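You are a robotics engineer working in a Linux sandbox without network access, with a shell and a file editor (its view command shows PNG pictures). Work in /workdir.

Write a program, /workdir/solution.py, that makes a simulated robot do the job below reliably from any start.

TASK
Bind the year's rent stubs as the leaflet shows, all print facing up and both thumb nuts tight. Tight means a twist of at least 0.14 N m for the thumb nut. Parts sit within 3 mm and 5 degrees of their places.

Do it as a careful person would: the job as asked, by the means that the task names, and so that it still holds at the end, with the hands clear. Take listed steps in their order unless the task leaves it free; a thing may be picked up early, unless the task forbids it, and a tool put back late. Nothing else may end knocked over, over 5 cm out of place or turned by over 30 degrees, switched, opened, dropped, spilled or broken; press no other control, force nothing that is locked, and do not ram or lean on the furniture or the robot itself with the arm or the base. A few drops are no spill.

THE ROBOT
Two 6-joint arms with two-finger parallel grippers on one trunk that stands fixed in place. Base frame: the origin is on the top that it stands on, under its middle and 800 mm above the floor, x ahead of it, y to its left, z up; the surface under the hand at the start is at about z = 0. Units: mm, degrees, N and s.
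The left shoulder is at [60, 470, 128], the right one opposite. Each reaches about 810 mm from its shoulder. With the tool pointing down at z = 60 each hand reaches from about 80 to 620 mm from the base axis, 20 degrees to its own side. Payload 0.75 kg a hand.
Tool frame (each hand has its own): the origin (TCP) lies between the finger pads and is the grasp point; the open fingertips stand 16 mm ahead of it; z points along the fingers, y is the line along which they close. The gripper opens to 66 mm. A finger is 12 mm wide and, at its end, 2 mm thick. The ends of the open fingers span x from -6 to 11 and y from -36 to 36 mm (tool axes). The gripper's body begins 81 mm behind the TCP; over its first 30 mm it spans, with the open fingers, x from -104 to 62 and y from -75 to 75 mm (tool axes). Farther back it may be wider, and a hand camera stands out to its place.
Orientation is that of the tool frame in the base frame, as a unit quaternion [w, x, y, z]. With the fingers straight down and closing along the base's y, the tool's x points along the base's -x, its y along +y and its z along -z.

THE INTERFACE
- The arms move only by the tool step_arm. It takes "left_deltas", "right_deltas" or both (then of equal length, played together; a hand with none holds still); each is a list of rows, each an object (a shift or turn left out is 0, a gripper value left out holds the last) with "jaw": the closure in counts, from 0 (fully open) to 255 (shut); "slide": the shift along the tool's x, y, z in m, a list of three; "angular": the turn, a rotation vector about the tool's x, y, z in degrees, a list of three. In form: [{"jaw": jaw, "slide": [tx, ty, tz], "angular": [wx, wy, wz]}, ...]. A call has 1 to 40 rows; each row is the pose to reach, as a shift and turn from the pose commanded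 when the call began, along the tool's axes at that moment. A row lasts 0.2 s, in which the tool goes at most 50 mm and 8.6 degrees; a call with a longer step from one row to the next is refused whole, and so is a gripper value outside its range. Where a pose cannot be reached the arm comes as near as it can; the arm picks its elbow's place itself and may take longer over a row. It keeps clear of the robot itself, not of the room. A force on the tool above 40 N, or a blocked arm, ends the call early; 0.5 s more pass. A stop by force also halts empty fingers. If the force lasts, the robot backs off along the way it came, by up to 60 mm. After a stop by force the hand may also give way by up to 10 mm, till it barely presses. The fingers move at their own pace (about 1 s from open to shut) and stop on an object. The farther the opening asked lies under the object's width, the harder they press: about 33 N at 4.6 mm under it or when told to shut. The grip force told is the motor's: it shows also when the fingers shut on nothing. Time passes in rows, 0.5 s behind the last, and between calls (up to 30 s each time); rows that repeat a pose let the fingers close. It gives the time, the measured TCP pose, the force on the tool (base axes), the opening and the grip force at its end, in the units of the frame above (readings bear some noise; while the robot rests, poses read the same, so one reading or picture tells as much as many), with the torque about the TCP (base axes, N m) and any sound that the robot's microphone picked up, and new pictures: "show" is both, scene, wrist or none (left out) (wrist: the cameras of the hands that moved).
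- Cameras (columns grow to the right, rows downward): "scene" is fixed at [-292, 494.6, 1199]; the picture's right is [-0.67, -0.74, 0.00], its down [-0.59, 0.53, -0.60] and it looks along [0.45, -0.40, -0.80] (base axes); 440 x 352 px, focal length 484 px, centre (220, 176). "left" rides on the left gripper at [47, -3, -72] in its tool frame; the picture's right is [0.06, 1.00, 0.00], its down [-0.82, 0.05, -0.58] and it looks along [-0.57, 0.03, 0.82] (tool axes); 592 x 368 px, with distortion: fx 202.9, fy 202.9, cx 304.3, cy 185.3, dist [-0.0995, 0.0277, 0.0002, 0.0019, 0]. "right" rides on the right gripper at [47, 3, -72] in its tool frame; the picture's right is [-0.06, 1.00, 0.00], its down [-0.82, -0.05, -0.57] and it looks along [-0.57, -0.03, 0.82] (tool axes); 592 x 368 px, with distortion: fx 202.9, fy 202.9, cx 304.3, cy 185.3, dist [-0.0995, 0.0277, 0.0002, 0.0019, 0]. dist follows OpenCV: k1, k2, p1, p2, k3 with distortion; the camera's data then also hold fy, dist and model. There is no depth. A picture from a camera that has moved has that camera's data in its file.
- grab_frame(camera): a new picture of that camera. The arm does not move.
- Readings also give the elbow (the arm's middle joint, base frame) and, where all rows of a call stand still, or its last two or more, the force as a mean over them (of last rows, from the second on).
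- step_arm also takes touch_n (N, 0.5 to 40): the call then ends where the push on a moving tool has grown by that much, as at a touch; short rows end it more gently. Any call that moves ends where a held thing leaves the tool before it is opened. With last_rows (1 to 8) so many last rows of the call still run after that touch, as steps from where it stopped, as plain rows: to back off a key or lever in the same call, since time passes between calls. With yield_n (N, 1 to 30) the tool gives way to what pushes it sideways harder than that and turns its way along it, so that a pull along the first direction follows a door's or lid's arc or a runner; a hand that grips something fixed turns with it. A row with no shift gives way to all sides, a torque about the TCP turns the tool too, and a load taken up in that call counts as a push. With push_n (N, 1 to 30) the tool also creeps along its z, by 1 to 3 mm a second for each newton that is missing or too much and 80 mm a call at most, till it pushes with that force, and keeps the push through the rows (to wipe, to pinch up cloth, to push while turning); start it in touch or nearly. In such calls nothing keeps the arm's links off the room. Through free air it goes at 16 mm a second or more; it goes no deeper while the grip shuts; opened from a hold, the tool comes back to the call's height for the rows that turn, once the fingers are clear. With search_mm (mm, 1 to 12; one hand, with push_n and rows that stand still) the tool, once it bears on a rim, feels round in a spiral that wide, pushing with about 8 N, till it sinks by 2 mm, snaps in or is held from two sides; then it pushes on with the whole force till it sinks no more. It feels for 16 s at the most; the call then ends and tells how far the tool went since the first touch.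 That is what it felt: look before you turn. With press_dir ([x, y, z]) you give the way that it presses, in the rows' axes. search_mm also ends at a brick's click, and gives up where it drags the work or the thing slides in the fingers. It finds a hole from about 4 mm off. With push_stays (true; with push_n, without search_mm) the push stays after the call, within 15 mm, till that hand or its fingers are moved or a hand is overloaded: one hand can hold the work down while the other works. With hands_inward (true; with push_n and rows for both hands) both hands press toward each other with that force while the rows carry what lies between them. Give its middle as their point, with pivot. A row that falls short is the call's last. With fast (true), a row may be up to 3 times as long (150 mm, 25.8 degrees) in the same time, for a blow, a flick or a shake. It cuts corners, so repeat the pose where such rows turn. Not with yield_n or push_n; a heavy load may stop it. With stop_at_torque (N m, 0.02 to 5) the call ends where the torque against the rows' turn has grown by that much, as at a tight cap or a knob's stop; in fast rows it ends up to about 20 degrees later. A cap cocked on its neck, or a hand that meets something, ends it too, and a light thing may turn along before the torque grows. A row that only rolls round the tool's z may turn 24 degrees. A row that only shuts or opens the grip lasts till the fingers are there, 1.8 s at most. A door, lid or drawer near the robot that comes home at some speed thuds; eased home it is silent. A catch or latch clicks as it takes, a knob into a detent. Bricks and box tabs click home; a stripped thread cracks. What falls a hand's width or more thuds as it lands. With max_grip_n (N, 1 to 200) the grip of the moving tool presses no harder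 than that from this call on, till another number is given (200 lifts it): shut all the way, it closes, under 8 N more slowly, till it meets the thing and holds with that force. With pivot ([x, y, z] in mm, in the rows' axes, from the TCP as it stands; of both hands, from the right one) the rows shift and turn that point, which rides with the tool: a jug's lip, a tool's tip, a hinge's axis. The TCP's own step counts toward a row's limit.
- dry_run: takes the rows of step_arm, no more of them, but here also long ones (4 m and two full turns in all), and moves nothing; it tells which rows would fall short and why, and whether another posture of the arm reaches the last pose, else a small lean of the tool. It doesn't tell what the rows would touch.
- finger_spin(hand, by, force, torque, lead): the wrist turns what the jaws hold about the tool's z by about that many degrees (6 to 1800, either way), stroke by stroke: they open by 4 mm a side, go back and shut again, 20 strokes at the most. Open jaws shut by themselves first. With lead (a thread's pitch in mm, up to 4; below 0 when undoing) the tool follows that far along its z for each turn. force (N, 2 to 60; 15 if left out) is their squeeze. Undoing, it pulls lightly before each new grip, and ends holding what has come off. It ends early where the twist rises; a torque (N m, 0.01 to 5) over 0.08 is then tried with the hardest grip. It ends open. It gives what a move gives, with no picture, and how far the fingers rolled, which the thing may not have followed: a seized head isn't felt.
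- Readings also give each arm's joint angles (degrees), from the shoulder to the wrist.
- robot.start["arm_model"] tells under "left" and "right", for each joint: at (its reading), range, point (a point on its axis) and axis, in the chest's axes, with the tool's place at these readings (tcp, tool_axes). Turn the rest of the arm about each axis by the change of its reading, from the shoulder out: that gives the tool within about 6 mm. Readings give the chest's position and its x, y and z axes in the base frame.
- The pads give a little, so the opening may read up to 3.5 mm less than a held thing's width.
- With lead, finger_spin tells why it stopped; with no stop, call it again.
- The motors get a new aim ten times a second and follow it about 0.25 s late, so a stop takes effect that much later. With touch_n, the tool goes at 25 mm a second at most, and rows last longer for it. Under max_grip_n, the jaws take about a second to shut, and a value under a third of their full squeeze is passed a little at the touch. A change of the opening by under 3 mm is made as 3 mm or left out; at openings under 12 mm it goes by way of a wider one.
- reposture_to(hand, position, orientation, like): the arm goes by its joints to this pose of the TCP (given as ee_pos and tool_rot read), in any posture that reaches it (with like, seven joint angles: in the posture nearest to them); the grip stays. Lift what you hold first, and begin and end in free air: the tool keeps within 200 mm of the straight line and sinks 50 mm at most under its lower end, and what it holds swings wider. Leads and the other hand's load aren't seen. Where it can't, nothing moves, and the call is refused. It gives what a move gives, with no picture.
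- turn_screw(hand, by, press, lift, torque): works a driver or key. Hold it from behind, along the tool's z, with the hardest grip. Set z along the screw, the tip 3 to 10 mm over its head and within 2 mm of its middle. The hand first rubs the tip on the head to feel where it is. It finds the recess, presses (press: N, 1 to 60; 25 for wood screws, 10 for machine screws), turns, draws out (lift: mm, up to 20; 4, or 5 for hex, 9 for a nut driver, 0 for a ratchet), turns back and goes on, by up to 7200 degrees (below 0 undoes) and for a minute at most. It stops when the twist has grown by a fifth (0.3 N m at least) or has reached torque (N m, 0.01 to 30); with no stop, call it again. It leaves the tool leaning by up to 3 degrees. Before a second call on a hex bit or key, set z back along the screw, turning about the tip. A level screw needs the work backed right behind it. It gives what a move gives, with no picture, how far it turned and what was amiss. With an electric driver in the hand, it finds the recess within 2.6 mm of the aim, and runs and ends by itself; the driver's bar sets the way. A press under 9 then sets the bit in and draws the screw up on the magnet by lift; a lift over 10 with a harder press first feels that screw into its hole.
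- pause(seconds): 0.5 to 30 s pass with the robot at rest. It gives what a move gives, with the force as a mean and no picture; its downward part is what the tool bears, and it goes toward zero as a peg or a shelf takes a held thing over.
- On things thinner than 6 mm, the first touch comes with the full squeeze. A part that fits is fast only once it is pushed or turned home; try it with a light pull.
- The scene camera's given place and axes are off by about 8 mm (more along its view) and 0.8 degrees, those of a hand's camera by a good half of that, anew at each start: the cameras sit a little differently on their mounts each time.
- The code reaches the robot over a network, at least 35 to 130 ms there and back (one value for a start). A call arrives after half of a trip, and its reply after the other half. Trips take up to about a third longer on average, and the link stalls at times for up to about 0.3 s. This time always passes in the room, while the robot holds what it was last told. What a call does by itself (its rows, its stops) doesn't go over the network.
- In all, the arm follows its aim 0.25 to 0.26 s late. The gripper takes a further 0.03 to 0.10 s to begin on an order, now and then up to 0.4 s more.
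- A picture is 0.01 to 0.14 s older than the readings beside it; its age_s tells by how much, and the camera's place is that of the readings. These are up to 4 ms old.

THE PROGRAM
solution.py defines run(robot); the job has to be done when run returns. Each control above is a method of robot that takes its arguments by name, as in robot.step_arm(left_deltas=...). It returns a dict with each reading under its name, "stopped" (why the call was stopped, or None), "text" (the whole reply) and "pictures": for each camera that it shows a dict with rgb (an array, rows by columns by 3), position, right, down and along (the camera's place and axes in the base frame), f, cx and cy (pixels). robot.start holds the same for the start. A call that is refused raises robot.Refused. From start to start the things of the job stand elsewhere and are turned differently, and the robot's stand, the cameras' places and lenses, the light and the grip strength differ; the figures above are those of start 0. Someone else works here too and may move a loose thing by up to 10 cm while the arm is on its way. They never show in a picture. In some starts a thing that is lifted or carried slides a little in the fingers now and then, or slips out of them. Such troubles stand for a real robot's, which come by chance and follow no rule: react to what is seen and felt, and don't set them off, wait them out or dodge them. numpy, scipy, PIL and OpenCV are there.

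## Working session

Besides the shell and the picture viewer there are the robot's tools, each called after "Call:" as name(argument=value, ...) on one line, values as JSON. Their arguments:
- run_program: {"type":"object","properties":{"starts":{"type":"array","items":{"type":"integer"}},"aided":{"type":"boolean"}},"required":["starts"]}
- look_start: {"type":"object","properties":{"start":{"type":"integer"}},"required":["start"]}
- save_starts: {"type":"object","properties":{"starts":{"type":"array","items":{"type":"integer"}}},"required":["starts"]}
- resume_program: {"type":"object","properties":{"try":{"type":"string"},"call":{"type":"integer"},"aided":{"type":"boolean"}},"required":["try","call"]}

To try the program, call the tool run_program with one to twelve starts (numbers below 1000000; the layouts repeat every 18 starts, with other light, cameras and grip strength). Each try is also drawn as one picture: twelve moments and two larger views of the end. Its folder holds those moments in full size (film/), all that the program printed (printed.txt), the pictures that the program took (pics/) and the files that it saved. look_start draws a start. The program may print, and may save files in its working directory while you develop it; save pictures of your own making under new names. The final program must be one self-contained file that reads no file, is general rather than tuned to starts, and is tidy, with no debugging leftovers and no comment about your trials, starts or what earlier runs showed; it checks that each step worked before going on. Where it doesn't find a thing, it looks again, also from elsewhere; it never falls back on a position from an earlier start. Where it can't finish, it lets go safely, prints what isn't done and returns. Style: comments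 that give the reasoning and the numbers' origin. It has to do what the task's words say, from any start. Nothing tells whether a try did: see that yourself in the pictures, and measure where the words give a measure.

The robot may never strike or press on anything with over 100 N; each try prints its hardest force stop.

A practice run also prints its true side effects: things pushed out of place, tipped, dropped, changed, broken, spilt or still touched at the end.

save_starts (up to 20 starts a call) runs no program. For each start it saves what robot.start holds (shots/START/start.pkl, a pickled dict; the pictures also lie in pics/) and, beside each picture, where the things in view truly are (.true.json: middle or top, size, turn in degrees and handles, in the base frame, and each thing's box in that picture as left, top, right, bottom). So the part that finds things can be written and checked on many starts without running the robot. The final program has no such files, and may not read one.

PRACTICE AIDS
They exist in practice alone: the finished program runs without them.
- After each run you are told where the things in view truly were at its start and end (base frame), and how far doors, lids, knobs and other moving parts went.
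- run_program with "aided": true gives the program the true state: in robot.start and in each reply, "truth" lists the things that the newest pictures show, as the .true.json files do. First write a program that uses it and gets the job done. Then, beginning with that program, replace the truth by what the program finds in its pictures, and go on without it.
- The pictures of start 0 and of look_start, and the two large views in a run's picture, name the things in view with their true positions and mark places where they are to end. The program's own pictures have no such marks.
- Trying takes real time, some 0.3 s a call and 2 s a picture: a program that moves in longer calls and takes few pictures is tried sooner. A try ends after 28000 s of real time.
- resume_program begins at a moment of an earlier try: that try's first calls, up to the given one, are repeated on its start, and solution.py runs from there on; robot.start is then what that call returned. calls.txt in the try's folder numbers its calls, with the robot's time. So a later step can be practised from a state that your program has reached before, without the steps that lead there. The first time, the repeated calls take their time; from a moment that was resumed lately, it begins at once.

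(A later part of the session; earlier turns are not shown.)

```bash
cd /workdir && cat src/c_arm.py src/d_vision.py
```

```text
# ----------------------------------------------------------------- the arms

JOINTS = [0, 1, 3, 4, 5, 6]     # the third of the seven readings is no joint
OPENING = 66.0
FINGERTIP = 16.0                # from the TCP along the tool
TRAVEL_HEIGHT = 120.0           # of the TCP: what it holds clears the posts by over 20 mm

# How the true arm differs from its readings, and how much to expect of each: joint
# offsets, sag per unit of lever, shift of its foot, shift and turn of its camera.
OFFSETS, SAG, FOOT, LENS_SHIFT, LENS_TURN = np.split(np.arange(19), [6, 10, 13, 16])
FAULT_SPREAD = np.r_[1.5, 1.5, 1.5, 3, 3, 4, [0.1] * 4, [6] * 3, [5] * 3, [0.5] * 3]

# Friction keeps a joint still till its aim is this far from it (degrees, measured by
# stepping each joint to and fro); gravity shifts that band by DROOP.
PLAY = np.array([0.22, 0.65, 0.45, 0.1, 0.12, 0.38])
DROOP = np.array([0, -0.7, 0, 0, -0.3, 0])


class Arm:
    """One arm, steered by the true pose of its tool rather than by its readings."""

    def __init__(self, robot, name):
        self.robot, self.name = robot, name
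        self.side = 1 if name == "left" else -1
        start, model = robot.start, robot.start["arm_model"][name]
        chest = pose(start["chest position"])
        chest[:3, :3] = Rotation.from_matrix(np.transpose(start["chest axes"])).as_matrix()
        self.rest = np.array(model["at"])[JOINTS]
        self.limits = np.array(model["range"])[JOINTS]
        self.pivots = carry(chest, model["point"])[JOINTS]
        self.axes = unit(np.array(model["axis"])[JOINTS]) @ chest[:3, :3].T
        self.rest_tool = chest @ pose(model["tcp"], turn_of(np.transpose(model["tool_axes"])))
        shot = start["pictures"][name]
        lens_axes = np.transpose([shot["right"], shot["down"], shot["along"]])
        self.lens = inv(self.rest_tool) @ pose(shot["position"], turn_of(lens_axes))
        self.faults = np.zeros(len(FAULT_SPREAD))
        self.lead = np.array([DROOP - PLAY, DROOP + PLAY])    # aim less reading, going down and up
        self.held = self.grip = None                          # a thing and its pose in the tool
        self.read(start)
        self.aim = self.q + DROOP

    def read(self, reply):
        """Joint angles come rounded to 0.1 degree, a millimetre at the tool; the pose refines them."""
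        q = np.array(reply[self.name + "_joint angles"])[JOINTS]
        w, x, y, z = reply[self.name + "_tool_rot"]
        told = pose(reply[self.name + "_ee_pos"], Rotation.from_quat([x, y, z, w]).as_rotvec(degrees=True))
        tool, jacobian = self.chain(q)
        self.q = q + np.linalg.solve(jacobian.T @ jacobian + np.eye(6), jacobian.T @ gap(tool, told))
        self.width = reply[self.name + "_width"]

    def chain(self, q):
        """The tool of a faultless arm, and its shift and turn per degree of each joint."""
        frame, axes, pivots = np.eye(4), [], []
        for axis, pivot, angle in zip(self.axes, self.pivots, q - self.rest):
            axes.append(frame[:3, :3] @ axis)
            pivots.append(carry(frame, pivot))
            joint = pose(turn=axis * angle)
            joint[:3, 3] = pivot - joint[:3, :3] @ pivot
            frame = frame @ joint
        tool = frame @ self.rest_tool
        return tool, np.c_[np.radians(np.cross(axes, tool[:3, 3] - pivots)), axes].T

    def true_chain(self, q):
        bent = q + self.faults[OFFSETS]
        bent[1:5] += self.faults[SAG] * self.chain(q)[1][2, 1:5]
        tool, jacobian = self.chain(bent)
        return nudged(tool, self.faults[FOOT]), jacobian

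    @property
    def tool(self):
        return self.true_chain(self.q)[0]

    @property
    def mount(self):
        return nudged(self.lens, self.faults[LENS_SHIFT], self.faults[LENS_TURN])

    def joints_for(self, target, q):
        """The readings, near q, at which the tool truly is at target."""
        for _ in range(25):
            tool, jacobian = self.true_chain(q)
            step = np.linalg.solve(jacobian.T @ jacobian + 1e-4 * np.eye(6), jacobian.T @ gap(tool, target))
            q = q + step / max(1, abs(step).max() / 20)
            if abs(step).max() < 0.02:
                break
        return q

    def room(self, target):
        """How many degrees the joints have to spare at target; below 0 if it is out of reach."""
        q = wrapped(self.joints_for(target, self.rest))
        if norm(gap(self.true_chain(q)[0], target)) > 0.5 or q[2] < 25:    # the elbow is straight at 11
            return -1
        return min((q - self.limits[:, 0]).min(), (self.limits[:, 1] - q).min())

    def call(self, control, **arguments):
        reply = getattr(self.robot, control)(**arguments)
        self.read(reply)
        return reply

    def step(self, rows, **options):
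        return self.call("step_arm", **{self.name + "_deltas": rows}, **options)

    def path(self, targets, pace):
        """Joint angles along straight lines through the targets, about pace mm apart."""
        path, start = [self.q], self.tool
        targets = [a for a, b in zip(targets, targets[1:]) if norm(gap(a, b)) > 1] + [targets[-1]]
        for target in targets:
            # Roll and tilt are blended apart, so that the roll goes the way the wrist allows.
            change = inv(start) @ target
            roll = np.degrees(np.arctan2(change[1, 0] - change[0, 1], change[0, 0] + change[1, 1]))
            tilt = turn_of(change @ pose(turn=(0, 0, -roll)))
            shift = target[:3, 3] - start[:3, 3]
            unrolled = self.joints_for(nudged(start @ pose(turn=tilt), shift), path[-1])[5]
            sense = np.sign(self.axes[5] @ self.rest_tool[:3, 2])
            roll = sense * (wrapped(unrolled + sense * roll) - unrolled)
            count = int(max(norm(shift), 4.5 * np.hypot(norm(tilt), roll)) / pace) + 1
            shares = np.arange(1, count + 1) / count
            if count > 1 and target is targets[-1]:     # ease in, or the joints overshoot
                shares = np.r_[shares[:-1], 1 - 0.4 / count, 1 - 0.1 / count, 1]
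            for share in shares:
                frame = start @ pose(turn=share * tilt) @ pose(turn=(0, 0, share * roll))
                path.append(self.joints_for(nudged(frame, share * shift), path[-1]))
            start = target

    def move(self, *targets, pace=30, opening=None):
        """Goes through the targets, aiming each joint ahead by its play."""
        path, aims = self.path(targets, pace), []
        sense, turned_at = np.zeros(6), path[0]
        for q in path[1:]:
            # A joint that need not move is aimed at the middle of its play, where it keeps still.
            moved = abs(q - turned_at) > 0.03
            sense, turned_at = np.where(moved, np.sign(q - turned_at), sense), np.where(moved, q, turned_at)
            aim = q + self.lead.mean(0) + sense * np.ptp(self.lead, axis=0) / 2
            last = aims[-1] if aims else self.aim
            stride = gap(self.chain(last)[0], self.chain(aim)[0])
            pieces = int(max(norm(stride[:3]) / 48, norm(stride[3:]) / 8.3)) + 1    # a row's limits
            aims += list(np.linspace(last, aim, pieces + 1)[1:])
        for first in range(0, len(aims), 40):
            origin, rows = inv(self.chain(self.aim)[0]), []
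            for self.aim in aims[first:first + 40]:
                change = origin @ self.chain(self.aim)[0]
                rows.append({"slide": list(change[:3, 3] / 1000), "angular": list(turn_of(change))})
            if opening is not None:
                rows[0]["jaw"] = jaw_for(opening)
            if self.step(rows)["stopped"]:
                self.aim = self.q + self.lead.mean(0)
                return False
        # What each joint still lacks teaches the play on that side; a large lack is a contact.
        lack = np.clip(path[-1] - self.q, -0.6, 0.6)
        self.lead += 0.35 * lack * np.array([np.where(sense < 0, 1, 0.3), np.where(sense > 0, 1, 0.3)])
        return True

    def settle(self, target, within, tries=4):
        """Moves to target and repeats till the tool is within so many mm."""
        for _ in range(tries):
            if not self.move(target):
                return False
            error = gap(self.tool, target)
            if norm(error[:3]) < within and norm(error[3:]) < within:
                return True
        return False

    def rise(self, height):
        """The pose straight above the tool, at that height at least."""
        return nudged(self.tool, (0, 0, max(0, height - self.tool[2, 3])))

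    def travel(self, target, opening=None):
        """Goes up, across and down."""
        over = nudged(target, (0, 0, max(0, TRAVEL_HEIGHT - target[2, 3])))
        return self.move(self.rise(TRAVEL_HEIGHT), over, target, opening=opening)

    def shut(self, force):
        self.step([{"jaw": 255}] * 2, max_grip_n=force)

    def open(self, opening=OPENING):
        self.step([{"jaw": jaw_for(opening)}])
        self.held = None

    def look(self):
        return View(self, self.robot.grab_frame(camera=self.name)["pictures"][self.name])


def jaw_for(opening):
    return int(round(255 * (1 - min(opening, OPENING) / OPENING)))


# ------------------------------------------------------------------- seeing

def classify(rgb, light):
    """The colour name of each pixel. Ratios of the channels don't change in shadow.

    Typical (log R/G, log B/G): wood (0.21, -0.27), paper and steel (0.02, -0.04), pink (0.42, 0.07),
    maroon (0.55, 0.04), yellow (0.09, -0.7), brass (0.28, -1.15), green (-0.31, -0.33), blue
    (-0.25, 0.22). The limits lie between them. Maroon is also less than half as bright as pink.
    """
    red, green, blue = np.moveaxis(np.log(rgb + np.float32(2)), -1, 0)
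    a, b = red - green, blue - green
    colours = np.full(a.shape, WOOD, np.int8)
    colours[(a - b < 0.22) & (abs(a) < 0.15) & (b < 0.15)] = GREY
    reddish = (a + 0.9 * b > 0.25) & (a > 0.2)
    colours[reddish] = PINK
    colours[reddish & (green - np.log(light) < 3 * (a - 0.49) - 0.55)] = MAROON
    yellowish = (b + 1.3 * a < -0.25) & (b < -0.35) & (a > -0.1)
    colours[yellowish] = YELLOW
    colours[yellowish & (a - 0.2 * b > 0.37)] = BRASS
    colours[(a < -0.12) & (b < -0.12)] = GREEN
    colours[(a < -0.1) & (b > 0.1)] = BLUE
    return colours


class View:
    """A hand camera's picture with the place that it was taken from."""

    def __init__(self, arm, shot):
        self.arm, self.q, self.width = arm, arm.q, arm.width
        self.rgb = np.ascontiguousarray(shot["rgb"])
        self.focal = np.array([shot["f"], shot["fy"]])
        self.centre = np.array([shot["cx"], shot["cy"]])
        self.distortion = shot["dist"]
        # The upper third of the picture is free of the fingers and mostly shows wood.
        self.light = np.percentile(self.rgb[:len(self.rgb) // 3:4, ::4, 1], 60)
        self.place()

    def place(self):
        self.tool = self.arm.true_chain(self.q)[0]
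        self.camera = self.tool @ self.arm.mount
        # Each finger is a wedge that widens by about 0.4 mm per mm from its tip; 2 mm are added.
        inner = self.width / 2
        self.solids = [np.array([(0, -s, 0, inner - 1.5), (0, s, 0.42, -inner - 11), (1, 0, 0.46, -16),
                                 (-1, 0, 0.36, -14), (0, 0, 1, -FINGERTIP - 2)]) @ inv(self.tool)
                       for s in (1, -1)]
        self.solids = [np.r_[solid, np.array([(1, 0, 0, -34)]) @ inv(self.tool)] for solid in self.solids]

    def pixels(self, points):
        ray = carry(inv(self.camera), points)
        depth = np.maximum(ray[..., 2], 1)
        x, y = np.clip(ray[..., 0] / depth, -3, 3), np.clip(ray[..., 1] / depth, -3, 3)
        k1, k2, p1, p2, _ = self.distortion
        r2 = x * x + y * y
        gain = 1 + k1 * r2 + k2 * r2 * r2 + 2 * p1 * y + 2 * p2 * x
        return np.stack([x * gain + p2 * r2, y * gain + p1 * r2], -1) * self.focal + self.centre

    def sees(self, points):
        """Which points lie in the picture with none of the known solids in the way."""
        pixels, eye = self.pixels(points), self.camera[:3, 3]
        seen = ((pixels > 3) & (pixels < np.array(self.rgb.shape[1::-1]) - 4)).all(-1)
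        for solid in self.solids:
            slope = (points - eye) @ solid[:, :3].T + 1e-9
            cut = -(solid[:, :3] @ eye + solid[:, 3]) / slope
            seen &= np.where(slope < 0, cut, 0).max(-1).clip(0) >= np.where(slope > 0, cut, 1).min(-1).clip(None, 1)
        return seen

    def sample(self, pixels):
        grid = pixels.reshape(len(pixels), -1, 2).astype(np.float32)
        values = cv2.remap(self.rgb, grid, None, cv2.INTER_LINEAR, borderMode=cv2.BORDER_REPLICATE)
        return values.reshape(pixels.shape[:-1] + (3,)).astype(np.float32)

    def search(self, thing, around, reach, yaws):
        """The level pose, at the height of around, whose look matches best, and the match (up to 1)."""
        cell = 2.0
        half = int((norm(thing.size[:2]) / 2 + 18) / cell)
        span = half + int(reach / cell)
        x, y = np.meshgrid(*[cell * np.arange(-span, span + 1)] * 2)
        ground = np.stack([x, y, 0 * x], -1) + around
        colours = classify(cv2.GaussianBlur(self.sample(self.pixels(ground)), (3, 3), 0.6), self.light)
        seen = self.sees(ground)
        names = sorted({WOOD, thing.colour} | ({GREY} if thing.label else set()))
        signs = np.stack([np.where(colours == name, 1, -1) * seen for name in names], -1).astype(np.float32)
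        x, y = np.meshgrid(*[cell * np.arange(-half, half + 1)] * 2)
        best = (None, -1)
        for yaw in yaws:
            cos, sin = np.cos(np.radians(yaw)), np.sin(np.radians(yaw))
            look = thing.colours_at(cos * x + sin * y, cos * y - sin * x)
            shares = np.stack([(look == name) / (look == name).sum() for name in names], -1)
            # Each colour counts for where it belongs and against where another does.
            weights = (len(names) * shares - shares.sum(-1, keepdims=True)) / (2 * len(names) * (len(names) - 1))
            _, match, _, at = cv2.minMaxLoc(cv2.matchTemplate(signs, weights.astype(np.float32), cv2.TM_CCORR))
            if match > best[1]:
                best = (level(*ground[at[1] + half, at[0] + half], yaw), match)
        return best

    def trace(self, thing, frame, reach):
        """Seeks the thing's edges within reach pixels of where frame puts them.

        Gives the points of the thing that should show, where each was found (NaN if not) and the
        edge's normal in the picture.
        """
        points, normals = thing.edges(carry(inv(frame), self.camera[:3, 3]))
        seen = self.sees(carry(frame, points))
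        points, normals = points[seen], normals[seen]
        if not len(points):
            return points, points[:, :2], points[:, :2]
        at = self.pixels(carry(frame, points))
        along = unit(self.pixels(carry(frame, points + np.cross((0, 0, 0.1), normals))) - at)
        across = along[:, ::-1] * (-1, 1)
        steps = np.arange(-reach - 4, reach + 4.1, 0.5)
        profile = self.sample(at[:, None, None] + steps[:, None, None] * across[:, None, None]
                              + np.arange(-1.5, 2)[:, None] * along[:, None, None]).mean(2)
        kin = next((pair for pair in ((PINK, MAROON), (YELLOW, BRASS)) if thing.colour in pair), thing.colour)
        inside = np.isin(classify(profile, self.light), kin)
        windows = np.lib.stride_tricks.sliding_window_view(inside, 17, axis=1)
        score = windows[..., 3:8].mean(-1) - windows[..., 9:14].mean(-1) - 0.1 * abs(steps[8:-8]) / reach
        first = score.argmax(1)
        # The blur mixes the two colours in proportion to light, not to pixel values. The outer
        # colour's own direction is left out, so that a shadow on it doesn't shift the edge.
        light = (profile[np.arange(len(at))[:, None], first[:, None] + np.arange(17)] / 255) ** 2.2
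        inner, outer = light[:, 1:4].mean(1), unit(light[:, -4:-1].mean(1))
        key = inner - outer * (inner * outer).sum(1, keepdims=True)
        share = (light[:, 3:-3] * key[:, None]).sum(2) / ((inner * key).sum(1, keepdims=True) + 1e-9)
        offset = steps[first + 8] + (share.clip(-0.2, 1.2).sum(1) - 5.5) / 2
        offset[score.max(1) < 0.6] = np.nan
        return points, at + offset[:, None] * across, across

    def fit(self, thing, guess, spread, reaches=(7, 4, 2)):
        """The pose near guess that puts the thing's edges on the picture's, and the share of them found.

        spread is how far guess may be off: mm along, and degrees about, the thing's own axes.
        """
        change, spread, share = np.zeros(6), np.array(spread, float), 0
        for reach in reaches:
            points, found, across = self.trace(thing, guess @ pose(change[:3], change[3:]), reach)
            good = np.isfinite(found[:, 0])
            if good.sum() < 10:
                return guess, 0

            def misses(c):
                at = self.pixels(carry(guess @ pose(c[:3], c[3:]), points[good]))
                return ((at - found[good]) * across[good]).sum(1)
            for _ in range(4):
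                miss = misses(change)
                slopes = np.transpose([(misses(change + d) - miss) / 0.01 for d in 0.01 * np.eye(6)])
                weighted = slopes.T / (1 + (miss / (0.3 * reach)) ** 2)
                change = change - np.linalg.solve(weighted @ slopes + np.diag(spread ** -2),
                                                  weighted @ miss + change / spread ** 2)
            share = (abs(misses(change)) < 1).sum() / len(points)
        return guess @ pose(change[:3], change[3:]), share

    def posts(self, frame):
        """The binder's pose by its posts' bright threads, and how well they match."""
        points = carry(frame, [(x, POST_Y, z - frame[2, 3]) for x in (-POST_X, POST_X) for z in range(63, 75)])
        return frame, np.mean(classify(self.sample(self.pixels(points)), self.light) == GREY)


def calibrate(arms, sightings):
    """Finds the arms' faults and the things' places that explain all sightings together.

    A sighting is a view, a thing, points of that thing and the pixels where they showed.
    """
    things = list(dict.fromkeys(thing for _, thing, _, _ in sightings))
    views = list(dict.fromkeys(view for view, _, _, _ in sightings))
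    count = len(arms) * len(FAULT_SPREAD)

    def misses(values):
        for arm, faults in zip(arms, values[:count].reshape(len(arms), -1)):
            arm.faults = faults * FAULT_SPREAD
        for thing, (x, y, yaw) in zip(things, values[count:].reshape(-1, 3)):
            thing.pose = level(x, y, thing.top, yaw)
        for view in views:
            view.place()
        errors = np.concatenate([(view.pixels(carry(thing.pose, points)) - pixels).ravel()
                                 for view, thing, points, pixels in sightings]) / 0.5
        # Beyond a pixel an error counts ever less: the thing may have been moved meanwhile.
        return np.r_[errors / (1 + errors ** 2 / 4) ** 0.3, values[:count]]

    start = np.r_[np.concatenate([arm.faults / FAULT_SPREAD for arm in arms]),
                  np.ravel([(*thing.pose[:2, 3], yaw_of(thing.pose)) for thing in things])]
    return np.median(abs(misses(least_squares(misses, start, x_scale="jac", ftol=1e-3, max_nfev=25).x))) * 0.5
```

```bash
cd /workdir && cat src/e_job.py dev/dbg.py dev/rp.py
```

```text
# ------------------------------------------------------------------ the job

BINDER_X = 205.0        # where both arms reach the posts with ease
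TIP_HEIGHT = 11.5       # fingertips in a grasp: midway between a board and the cards on its rails
LEAN = 50.0             # leaning so far, the gripper's rail passes under the riser's top

# Points on the bulky parts of a hand, in the tool frame: the rail that the fingers run on, the
# housing opposite the camera, and the wrist.
HAND = np.array([(x, y, z) for x in (-21, 21) for y in np.linspace(-75, 75, 7) for z in (-79, -89, -99)]
                + [(x, y, z) for x in (-104, -70, -30, 30) for y in (-30, 30) for z in range(-96, -200, -12)])


class Job:
    def __init__(self, robot):
        self.arms = [Arm(robot, "left"), Arm(robot, "right")]
        self.back = Thing("binder back", MAROON, (150, 68, 4.4), 4.4, 0)
        self.parts = leaflet_order()
        self.stack = [self.back]
        self.riser = []         # its solids
        self.vacated = []       # (size, pose) of the parts that have been taken

    @property
    def height(self):
        return sum(part.size[2] for part in self.stack)

    def look(self, arm):
        view = arm.look()
        if arm.held:
            view.solids.append(arm.held.solid(view.tool @ arm.grip, 1.5))
        return view

    def park(self, arm):
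        arm.travel(level(220, 300 * arm.side, 180, -90 * arm.side) @ DOWN)

    # ---- finding out where everything is

    def sight(self, view, things):
        """Sightings of the things' corners; a thing seen for the first time gets its pose."""
        sightings = []
        for thing in things:
            if thing.pose is None and thing.side != -view.arm.side:
                guess, match = view.search(thing, (300, 260 * thing.side, thing.top), 190, thing.yaws)
            elif thing.pose is not None and view.sees(carry(thing.pose, thing.corners())).sum() >= 3:
                guess, match = view.search(thing, thing.pose[:3, 3], 60, yaw_of(thing.pose) + np.arange(-16, 17, 4))
            else:
                continue
            if match < (0.7 if thing.pose is None else 0.55):
                continue
            frame, share = view.fit(thing, guess, (5, 5, 8, 3, 3, 4))
            points = thing.corners()[view.sees(carry(frame, thing.corners()))]
            if share > 0.6 and len(points) >= 3:
                sightings.append((view, thing, points, view.pixels(carry(frame, points))))
                if thing.pose is None:
                    thing.pose = guess
        return sightings

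    def survey(self):
        """Looks at the parts from many sides, which shows where they lie and how the arms err."""
        marks = [self.back] + self.parts[:-1]
        views, ahead = [], []
        for arm in self.arms:
            arm.move(level(260, 260 * arm.side, 260, 0) @ DOWN, opening=OPENING)
        for arm in self.arms:
            s = arm.side

            def visit(x, y, z, yaw, tilt=(0, 0, 0)):
                arm.move(nudged(level(x, y, z, yaw) @ DOWN, turn=tilt))
                views.append(arm.look())
                self.sight(views[-1], [thing for thing in marks if thing.pose is None])
            visit(210, 190 * s, 250, 0)
            visit(335, 200 * s, 250, 0)
            visit(330, 110 * s, 290, 0, (0, -42, 0))
            ahead.append(views[-1])
            x, y = np.mean([t.pose[:2, 3] for t in marks if t.side == s and t.pose is not None], axis=0)
            visit(x - 10, y + 50 * s, 170, 0, (25 * s, 0, 0))
            visit(x - 10, y - 50 * s, 170, 0, (-25 * s, 0, 0))
            visit(x - 30, y - 50 * s, 170, 80 * s)
            visit(x - 60, y, 90, 0)
            visit(x - 30, y + 50 * s, 150, -90 * s)
            visit(x - 50, y - 20 * s, 130, -90 * s, (40 * s, 0, 0))
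            visit(220, 20 * s, 170, -90 * s)
            self.park(arm)
        for _ in range(2):
            calibrate(self.arms, [one for view in views for one in self.sight(view, marks)])
        self.find_riser(ahead)

    def find_riser(self, views):
        """The riser's top overhangs the desk just where a hand's rail is in a grasp."""
        foot = LeafletFoot("leaflet", GREY, (420, 8, 0), 135.0, 0)
        for view in views:
            view.place()
        at, match = max((view.search(foot, (500, 30, foot.top), 120, np.arange(-112, -65, 1.5)) for view in views),
                        key=lambda found: found[1])
        if match < 0.4:
            raise Stuck("the riser with the leaflet wasn't found")
        # The riser is 500 wide and its planks 12 thick; it begins 32 before the leaflet. 5 mm are added.
        self.riser = [box(at, (-255, -37, -15), (255, 190, 5))]
        self.riser += [box(at, (x - 11, -37, -135), (x + 11, 190, 0)) for x in (-244, 244)]

    def clear(self, tool, lift=60):
        """Whether a hand stays off the riser at this pose, and on its way straight up from it."""
        points = np.concatenate([carry(tool, HAND) + (0, 0, z) for z in np.arange(0, lift + 1, 10)])
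        return not any((points @ solid[:, :3].T + solid[:, 3] < 0).all(1).any() for solid in self.riser)

    def find(self, arm, thing, top=None):
        """Seeks a thing from high above: where it was last seen, then from other places."""
        spots = [(x, y * arm.side) for x, y in ((210, 200), (320, 200), (250, 40), (260, 340), (140, 160))]
        if thing.pose is not None:
            spots.insert(0, (np.clip(thing.pose[0, 3] - 20, 150, 330), thing.pose[1, 3]))
        for x, y in spots:
            above = level(x, y, 220, 0) @ DOWN
            if arm.room(above) < 0:
                continue
            arm.travel(above, opening=None if arm.held else OPENING)
            view = self.look(arm)
            if thing not in self.stack:
                view.solids.append(box(self.back.pose, (-75, -34, -5), (75, 34, POST_TOP)))
            guess, match = view.search(thing, (x + 20, y, top or thing.top), 200, thing.yaws)
            if match > 0.55:
                thing.pose = guess
                return
        raise Stuck(f"the {thing.name} wasn't found")

    def spot(self, view, thing):
        """Measures a loose thing anew, if it shows near where it was. It may lie lower, or askew."""
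        yaws = yaw_of(thing.pose) + thing.yaws[abs(wrapped(2 * thing.yaws)) < 30]
        guess, match = view.search(thing, thing.pose[:3, 3], 16 if thing.round else 40, yaws)
        if match < 0.45:
            return False
        frame, share = view.fit(thing, guess, (3, 3, 3, 0.3, 0.3, 3))
        if share > 0.5:
            thing.pose = frame
        return share > 0.5

    # ---- the binder back

    def working_place(self):
        """Midway between the boards, lying as the parts do."""
        edges, yaws = [], []
        for side in (1, -1):
            parts = [part for part in self.parts if part.side == side and part.pose is not None]
            yaws.append(np.median([yaw_of(part.pose) % 180 - 180 for part in parts]))
            along = level(0, 0, 0, yaws[-1])[:3, 0]
            end = side * max((side * carry(part.pose, part.corners()) @ along).max() for part in parts)
            edges.append((end - BINDER_X * along[0]) / along[1])
        return level(BINDER_X, np.clip(np.mean(edges), -45, 45), self.back.top, np.mean(yaws))

    def inspect_back(self, arm):
        """Measures the bare back and tells from its posts which way round it lies."""
        back = self.back
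        for _ in range(3):
            x, y = back.pose[:2, 3]
            arm.travel(level(min(x - 15, 300), y + 70 * arm.side, 170, 0) @ DOWN, opening=OPENING)
            view = self.look(arm)
            if self.spot(view, back):
                back.pose = max((back.pose, back.pose @ HALF_TURN), key=lambda frame: view.posts(frame)[1])
                return
            self.find(arm, back)
        raise Stuck("the binder back couldn't be measured")

    def bring_back(self):
        """Carries the back by a post to where both arms can work on it."""
        back, place = self.back, self.working_place()
        if back.pose is None:
            self.find(self.arms[0], back)
        arm = self.arms[int(back.pose[1, 3] < 0)]
        for _ in range(6):
            self.inspect_back(arm)
            way = gap(back.pose, place)
            if norm(way[:2]) < 20 and abs(way[5]) < 12:
                return self.park(arm)
            plans = []
            for turn in (way[5], way[5] / 2):
                route = [level(*(back.pose[:2, 3] + share * way[:2]), 0, yaw_of(back.pose) + share * turn)
                         for share in np.linspace(0, 1, 6)]
                for x in (-POST_X, POST_X):
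                    for yaw in range(0, 360, 30):
                        tools = [frame @ level(x, POST_Y, 38, yaw) @ DOWN for frame in route]
                        if all(self.clear(tool) for tool in tools):
                            plans.append((min(arm.room(tool) for tool in tools), tools))
                # Poses 36 degrees apart at most: 20 to spare at each means the roll never meets its end.
                plans = [plan for plan in plans if plan[0] > 20]
                if plans:
                    break
            else:
                raise Stuck("the binder back is out of reach")
            tools = max(plans, key=lambda plan: plan[0])[1]
            arm.travel(tools[0], opening=40)
            arm.settle(tools[0], 1.5)
            arm.shut(40)
            if 2 < arm.width < 7:
                arm.move(*[nudged(tool, (0, 0, 14)) for tool in tools], tools[-1], pace=22)
            arm.open(40)
        raise Stuck("the binder back couldn't be brought within reach of both hands")

    # ---- taking a thing

    def grasps(self, thing, frame, lean=0):
        """Tool poses with the fingertips on either side of the middle of a thing at frame."""
        depth = TIP_HEIGHT - thing.top + 3 * np.sin(np.radians(lean))
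        yaws = range(0, 360, 45) if thing.round else (0, 180)
        return [frame @ level(0, 0, depth, yaw) @ DOWN @ pose(turn=(0, lean, 0)) @ pose((0, 0, -FINGERTIP))
                for yaw in yaws]

    def best_grasp(self, arm, thing, frame, lean=0):
        """Of the possible grasps the one nearest to the middle of the wrist's roll, or None."""
        grasps = [grasp for grasp in self.grasps(thing, frame, lean)
                  if arm.room(grasp) > 3 and self.clear(grasp, 10 if lean else 60)]
        return max(grasps, key=lambda grasp: arm.side * grasp[1, 0], default=None)

    def pinch(self, arm, thing, grasp):
        """Lowers the open fingers round the thing and shuts them; the opening tells if they have it."""
        arm.move(nudged(grasp, (0, 0, 14)), grasp, pace=15)
        arm.settle(grasp, 1.2, tries=2)
        arm.shut(10 if thing.size[2] < 3 else 20)      # cards are squeezed no more than they need
        if self.has(arm, thing):
            arm.held, arm.grip = thing, inv(arm.tool) @ thing.pose
            arm.grip[1, 3] = 0                         # the fingers centre it
        else:
            arm.open()
        return arm.held is thing

    def has(self, arm, thing):
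        return -4 < arm.width - thing.size[1] < 2.5

    def draw_out(self, arm, thing):
        """Fetches a thing from beside the riser with a leaning hand and lays it where its like has lain."""
        grasp = self.best_grasp(arm, thing, thing.pose, LEAN)
        if grasp is None:
            raise Stuck(f"the {thing.name} is out of reach")
        others = [part.pose[:3, 3] for part in self.parts if part not in self.stack and part.pose is not None]
        ways = [frame[:3, 3] - thing.pose[:3, 3] for size, frame in self.vacated
                if size == thing.size and min(norm(frame[:3, 3] - other) for other in others) > 65]
        # Failing that, 12 mm nearer: a card still lies well on its 40 mm rails.
        way = min((way for way in ways if way[0] < -50), key=norm, default=np.array([-12, 0, 0])) * (1, 1, 0)
        front, over = np.array([-80, way[1], 0]), np.array([0, 0, thing.top - TIP_HEIGHT + 5])
        arm.travel(nudged(grasp, front + over + (0, 0, 12)), opening=OPENING)
        arm.settle(nudged(grasp, front + over), 1.5)
        arm.move(nudged(grasp, over), pace=15)
        if self.spot(self.look(arm), thing):
            grasp = min(self.grasps(thing, thing.pose, LEAN), key=lambda other: norm(gap(other, grasp)))
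            if self.pinch(arm, thing, grasp):
                arm.move(nudged(grasp, (0, 0, 6)), nudged(grasp, way + (0, 0, 6)), pace=12)
                arm.settle(nudged(grasp, way + (0, 0, 0.5)), 1.2)
                arm.open()
                thing.pose, grasp = nudged(thing.pose, way), nudged(grasp, way)
                front = front - way
        arm.move(nudged(grasp, over), nudged(grasp, front + over), pace=15)

    def take(self, arm, thing):
        """Picks a thing up from wherever it lies now."""
        opening = min(OPENING, thing.size[1] + 18)
        for _ in range(7):
            if thing.pose is None:
                self.find(arm, thing)
            grasp = self.best_grasp(arm, thing, thing.pose)
            if grasp is None:
                self.draw_out(arm, thing)
                continue
            # From 45 mm up and a little toward the camera the whole thing shows.
            arm.travel(grasp @ pose((8, 0, -45)), opening=OPENING)
            if not self.spot(self.look(arm), thing):
                self.find(arm, thing)
                continue
            aimed, grasp = grasp, self.best_grasp(arm, thing, thing.pose)
            if grasp is None or norm(gap(aimed, grasp)) > 12:
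                continue
            if opening < OPENING:
                arm.open(opening)
            if self.pinch(arm, thing, grasp):
                self.vacated.append((thing.size, thing.pose))
                arm.move(nudged(grasp, (0, 0, 30)), pace=15)
                if self.regard(arm):
                    return
                arm.open()
        raise Stuck(f"the {thing.name} couldn't be picked up")

    def regard(self, arm):
        """Measures how the thing sits in the fingers. Gives the view, or None if the thing is gone."""
        if not self.has(arm, arm.held):
            return None
        view = arm.look()
        frame, share = view.fit(arm.held, view.tool @ arm.grip, (3, 1, 2, 2, 4, 2), (14, 7, 4, 2))
        if share > 0.4:
            arm.grip = inv(view.tool) @ frame
        view.solids.append(arm.held.solid(view.tool @ arm.grip, 1.5))
        return view

    # ---- putting it over the posts

    def see_binder(self, view):
        """Measures the binder by its top part; under a pink one by the back, which has nearly its hue."""
        top = self.stack[-1]
        mark, z = (self.back, self.back.top) if top.colour == PINK else (top, self.height)
        guess, match = view.search(mark, (*self.back.pose[:2, 3], z), 30,
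                                   yaw_of(self.back.pose) + np.arange(-12, 13, 4))
        frame, share = view.fit(mark, guess, (3, 3, 0.1, 0.03, 0.03, 3))
        if match < 0.3 or share < 0.4:
            return False
        self.back.pose = level(*frame[:2, 3], self.back.top, yaw_of(frame))
        return True

    def thread(self, arm, part):
        """Lowers the held part over both posts onto the stack and lets go. False if it was lost."""
        thickness = part.size[2]
        hole_y = 0 if part.colour == GREY else POST_Y

        def tool_at(underside, x=0, y=0):
            seat = self.back.pose @ pose((x, y + POST_Y - hole_y, underside + thickness - self.back.top))
            return seat @ inv(arm.grip)

        for _ in range(6):
            arm.travel(tool_at(self.height + 105, y=100))
            view = self.regard(arm)
            if view is None:
                return False
            if not self.see_binder(view):
                raise Stuck("binder lost")
            arm.move(tool_at(POST_TOP + 25, y=-22), tool_at(POST_TOP + 14, y=-22))
            view = self.regard(arm)
            if view is None:
                return False
            frame, match = view.posts(self.back.pose)
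            arm.move(tool_at(POST_TOP + 10))
            arm.settle(tool_at(POST_TOP + 3), 0.8)
            arm.look()
            arm.move(tool_at(POST_TOP - 5), pace=2)
            view = self.regard(arm)
            if view is None:
                return False
            holes = carry(view.tool @ arm.grip, [(x, hole_y, -thickness) for x in (-POST_X, POST_X)])
            print(part.name, holes[:, 2])
            if holes[:, 2].max() < POST_TOP - 2.5:
                break
        else:
            raise Stuck(f"the {part.name} wouldn't go over the posts")
        below = FINGERTIP - arm.grip[2, 3] - thickness      # of the fingertips under the part
        arm.move(tool_at(self.height + max(below, 0) + 1.5), pace=6)
        self.regard(arm)
        arm.open()
        self.stack.append(part)
        arm.move(arm.rise(TRAVEL_HEIGHT), pace=20)
        self.see_binder(arm.look())
        return True

    def work(self):
        self.survey()
        self.bring_back()
        for part in self.parts:
            self.add(part)

    def add(self, part):
        arm = self.arms[int(part.side < 0)]
        self.take(arm, part)
        self.thread(arm, part)
        self.park(arm)


def run(robot):
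    job = Job(robot)
    try:
        job.work()
    except Stuck as reason:
        print(reason)


# ======================= development only =======================
import pickle, time, traceback, sys, os, glob
np.set_printoptions(precision=2, suppress=True, linewidth=200)
cv2.setNumThreads(1)
LOG = []; VIEWS = []; STATES = {}; NOW = [0.0]; JOB = []
TR = open('trace.txt', 'w')
def tr(*a): print('%4d %6.1f' % (len(LOG) - 1, NOW[0]), *a, file=TR, flush=True)
def p6(T): return np.r_[T[:3, 3], turn_of(T)]
def _pack(rep):
    rep = dict(rep)
    rep['pictures'] = {k: dict(v, rgb=None) for k, v in (rep.get('pictures') or {}).items()}
    return rep
class Spy:
    def __init__(s, robot):
        s.r = robot; s.start = robot.start; s.Refused = robot.Refused; LOG.append(('start', {}, _pack(robot.start)))
    def __getattr__(s, name):
        def f(**kw):
            rep = getattr(s.r, name)(**kw); LOG.append((name, kw, _pack(rep))); NOW[0] = rep.get('time_s', NOW[0])
            if name != 'grab_frame':
                extra = [l for l in rep['text'].split('\n') if l.strip() and not l.startswith(('left_', 'right_', 'chest', 'time')) and 'allow a turn' not in l]
                if extra or rep['stopped']: tr('TEXT', name, rep['stopped'], ' | '.join(extra))
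            return rep
        return f
def _wrap(cls, name, after, before=None):
    old = getattr(cls, name)
    def new(self, *a, **k):
        if before: before(self, *a, **k)
        out = old(self, *a, **k); after(out, self, *a, **k); return out
    setattr(cls, name, new)
def _view(out, v, arm, shot):
    v.rec = dict(n=len(VIEWS), call=len(LOG) - 1, arm=arm.name, q=v.q, width=v.width, faults=arm.faults.copy(), ops=[], by=sys._getframe(3).f_code.co_name + '<' + sys._getframe(4).f_code.co_name,
                 held=arm.held and arm.held.name, grip=None if arm.grip is None else arm.grip.copy(), stack=len(JOB[0].stack), back=JOB[0].back.pose,
                 shot=dict(shot, rgb=None))
    os.makedirs('v', exist_ok=True); cv2.imwrite('v/%03d.png' % len(VIEWS), v.rgb[..., ::-1]); VIEWS.append(v.rec)
_wrap(View, '__init__', _view)
def _op(kind):
    def f(out, v, *a, **k):
        args = [x.name if isinstance(x, Thing) else x for x in a]
        v.rec['ops'].append((kind, args, k, out, v.solids[2:]))
        if sys._getframe(2).f_code.co_name == 'sight': return
        if kind == 'search': tr('v%d search' % v.rec['n'], args[0], p6(out[0])[[0, 1, 5]], 'match %.2f' % out[1])
        elif kind == 'fit': tr('v%d fit' % v.rec['n'], args[0], 'z %.1f' % out[0][2, 3], 'd', p6(inv(a[1]) @ out[0]), 'share %.2f' % out[1])
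        else: tr('v%d' % v.rec['n'], kind, 'd', p6(inv([x for x in a if isinstance(x, np.ndarray)][0]) @ out[0]), np.round(out[1], 2))
    return f
for _n in ('search', 'fit', 'posts', 'bores'):
    if hasattr(View, _n): _wrap(View, _n, _op(_n))
def _move(out, arm, *t, **k):
    tr('   move', arm.name[0], t[-1][:3, 3].round(0), 'err', gap(t[-1], arm.tool), 'F', LOG[-1][2].get(arm.name + '_force'), 'w', arm.width, '' if out else 'STOPPED')
    LOG[-1][2]['dbg'] = dict(arm=arm.name, want=arm.joints_for(t[-1], arm.q), q=arm.q, aim=arm.aim, lead=arm.lead.copy())
_wrap(Arm, 'move', _move)
_wrap(Arm, 'shut', lambda out, arm, f: tr('   shut', arm.width))
def _stage(name):
    def before(job, *a, **k):
        tr('==', name, [getattr(x, 'name', x) for x in a if not isinstance(x, np.ndarray)])
        if name in ('add', 'bring_back', 'fasten'):
            robots = [arm.robot for arm in job.arms]
            STATES[NOW[0]] = (name, len(LOG) - 1, pickle.dumps(([{k: v for k, v in arm.__dict__.items() if k != 'robot'} for arm in job.arms],
                [t.pose for t in [job.back] + job.parts], len(job.stack), {k: v for k, v in job.__dict__.items() if k not in ('arms', 'back', 'parts', 'stack')})))
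    _wrap(Job, name, lambda *a, **k: None, before)
for _n in ('survey', 'bring_back', 'add', 'take', 'draw_out', 'thread', 'find', 'fasten', 'screw'):
    if hasattr(Job, _n): _stage(_n)
_wrap(Job, '__init__', lambda out, job, r: None, lambda job, r: JOB.append(job))
_run = run
def run(robot):
    try:
        _run(Spy(robot))
    finally:
        pickle.dump((LOG, VIEWS, STATES), open('log.pkl', 'wb')); print('cpu %.0f' % time.process_time())
import sys,pickle,time; sys.path.insert(0,'/workdir/dev')
import numpy as np, cv2
import sol
from sol import *
np.set_printoptions(precision=2, suppress=True, linewidth=200)
def p6(T): return np.r_[T[:3, 3], turn_of(T)]
class Run:
    """R=Run('012_start0'); R.view(n) rebuilds a View (v.rec has ops: (kind,args,kw,out,solids)); R.thing(name)"""
    def __init__(s,run):
        s.name=run; s.dir=f'/workdir/runs/{run}'; s.L,s.V,s.S=pickle.load(open(s.dir+'/log.pkl','rb')); s.start=s.L[0][2]
        s.job=Job(s)
    def thing(s,name):
        if name=='leaflet': return LeafletFoot("leaflet", GREY, (420, 8, 0), 135.0, 0)
        if 'nut' in name: return sol.thumb_nut() if hasattr(sol,'thumb_nut') else Thing("thumb nut", BRASS, (22, 22, 14), 22.0, 1)
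        return [t for t in [s.job.back]+s.job.parts if t.name==name][0]
    def view(s,n,solids=False):
        r=s.V[n]; arm=[a for a in s.job.arms if a.name==r['arm']][0]
        arm.q,arm.width=r['q'],r['width']; arm.faults=r['faults'] if r['faults'].any() else [x for x in s.V if x['arm']==r['arm']][-1]['faults']
        v=View(arm,dict(r['shot'],rgb=cv2.imread(s.dir+'/v/%03d.png'%n)[...,::-1])); v.rec=r
        if solids and r['ops']: v.solids+=r['ops'][-1][4]
        return v
def px(u,sc): return tuple(((np.array(u)+.5)*sc-.5).round().astype(int).tolist())
def overlay(view,items=None,sc=2,reach=2):
    im=cv2.resize(view.rgb,None,fx=sc,fy=sc,interpolation=cv2.INTER_CUBIC)
    for thing,frame in items:
        if thing is None:
            for u in view.pixels(carry(frame,[(x,POST_Y,POST_TOP-4.4) for x in (-40,40)])): cv2.drawMarker(im,px(u,sc),(0,255,0),cv2.MARKER_CROSS,5)
            continue
        pts,found,_=view.trace(thing,frame,reach)
        for u,f in zip(view.pixels(carry(frame,pts)),found):
            cv2.circle(im,px(u,sc),int(sc>1),(0,255,255),-1)
            if np.isfinite(f[0]): cv2.circle(im,px(f,sc),int(sc>1),(255,0,0),-1)
    return im
def shown(R,n,sc=1):
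    v=R.view(n); it=[]
    for kind,a,k,out,_ in v.rec['ops']:
        if kind=='posts': it.append((None,out[0]))
        elif kind!='search' or len(v.rec['ops'])==1: it.append((R.thing(a[0]),out[0]))
    im=overlay(v,it,sc); cv2.putText(im,f"{R.name} v{n} {v.rec['by']}",(3,im.shape[0]-5),0,.4,(0,255,0)); return im
def grid(ims,cols,out='/tmp/m.png'):
    H=max(i.shape[0] for i in ims); W=max(i.shape[1] for i in ims)
    m=np.zeros((H*((len(ims)+cols-1)//cols),W*cols,3),np.uint8)
    for k,i in enumerate(ims): m[k//cols*H:k//cols*H+i.shape[0],k%cols*W:k%cols*W+i.shape[1]]=i
    cv2.imwrite(out,m[...,::-1])
PAL=np.array([(150,120,80),(255,255,255),(255,130,180),(110,0,30),(255,255,0),(255,130,0),(0,200,0),(0,80,255)],np.uint8)
if __name__=='__main__':   # rp.py run cols scale n n n
    R=Run(sys.argv[1]); grid([shown(R,int(n),float(sys.argv[3])) for n in sys.argv[4:]],int(sys.argv[2]))
```

```bash
cd /workdir; ls runs* tries* 2>/dev/null; cat shots/0/pics/*scene.true.json | head -c 5000
```

```text
runs:
003_start0
004_start0
005_start0
006_start0
006_start10
006_start16
007_start0
008_start0
009_start0
010_start0
011_start0
011_start14
011_start5
011_start9
012_start0
012_start14
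{"time_s": 0.0, "things": [{"name": "binder back", "centre": [264.0, -3.0, 37.0], "size": [150.0, 68.0, 75.0], "yaw": -99.0, "tilt": 0, "foot_top_z": [0.0, 75.0], "box": [193, 196, 248, 241]}, {"name": "stub block", "centre": [391.0, 313.0, 14.0], "size": [120.0, 52.0, 11.0], "yaw": -89.0, "tilt": 0, "foot_top_z": [8.0, 19.0], "box": [80, 251, 100, 275]}, {"name": "divider", "centre": [358.0, -339.0, 16.0], "size": [129.0, 52.0, 2.0], "yaw": -96.0, "tilt": 0, "foot_top_z": [15.0, 17.0], "box": [258, 129, 298, 155]}, {"name": "stub block", "centre": [309.0, 176.0, 14.0], "size": [120.0, 52.0, 11.0], "yaw": -89.0, "tilt": 0, "foot_top_z": [8.0, 19.0], "box": [148, 225, 184, 264]}, {"name": "divider", "centre": [290.0, -195.0, 16.0], "size": [129.0, 52.0, 2.0], "yaw": -96.0, "tilt": 0, "foot_top_z": [15.0, 17.0], "box": [239, 164, 280, 192]}, {"name": "stub block", "centre": [392.0, 177.0, 14.0], "size": [120.0, 52.0, 11.0], "yaw": -89.0, "tilt": 0, "foot_top_z": [8.0, 19.0], "box": [122, 207, 166, 236]}, {"name": "divider", "centre": [373.0, -204.0, 16.0], "size": [129.0, 52.0, 2.0], "yaw": -96.0, "tilt": 0, "foot_top_z": [15.0, 17.0], "box": [224, 147, 264, 175]}, {"name": "stub block", "centre": [308.0, 312.0, 14.0], "size": [120.0, 52.0, 11.0], "yaw": -89.0, "tilt": 0, "foot_top_z": [8.0, 19.0], "box": [98, 267, 146, 290]}, {"name": "divider", "centre": [276.0, -330.0, 16.0], "size": [129.0, 52.0, 2.0], "yaw": -96.0, "tilt": 0, "foot_top_z": [15.0, 17.0], "box": [274, 143, 313, 172]}, {"name": "binder cover", "centre": [208.0, -181.0, 17.0], "size": [120.0, 52.0, 3.0], "yaw": -96.0, "tilt": 0, "foot_top_z": [15.0, 18.0], "box": [256, 181, 298, 211]}, {"name": "clamp bar", "centre": [225.0, 312.0, 17.0], "size": [112.0, 14.0, 4.0], "yaw": -89.0, "tilt": 0, "foot_top_z":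 [15.0, 19.0], "box": [129, 280, 159, 308]}, {"name": "thumb nut", "centre": [223.0, 225.0, 15.0], "size": [22.0, 22.0, 14.0], "yaw": 172.0, "tilt": 0, "foot_top_z": [8.0, 22.0], "box": [163, 271, 172, 280]}, {"name": "thumb nut", "centre": [226.0, 157.0, 15.0], "size": [22.0, 22.0, 14.0], "yaw": -89.0, "tilt": 0, "foot_top_z": [8.0, 22.0], "box": [182, 255, 190, 264]}, {"name": "divider board", "centre": [283.0, -260.0, 8.0], "size": [280.0, 222.0, 15.0], "yaw": -96.0, "tilt": 0, "foot_top_z": [0.0, 15.0], "box": [221, 129, 334, 216]}, {"name": "stub board", "centre": [308.0, 242.0, 8.0], "size": [275.0, 222.0, 15.0], "yaw": -89.0, "tilt": 0, "foot_top_z": [0.0, 15.0], "box": [79, 207, 207, 320]}, {"name": "binder leaflet", "centre": [631.0, -6.0, 268.0], "size": [420.0, 193.0, 265.0], "yaw": -89.0, "tilt": 0, "foot_top_z": [135.0, 400.0], "box": [51, 17, 213, 175]}]}
```

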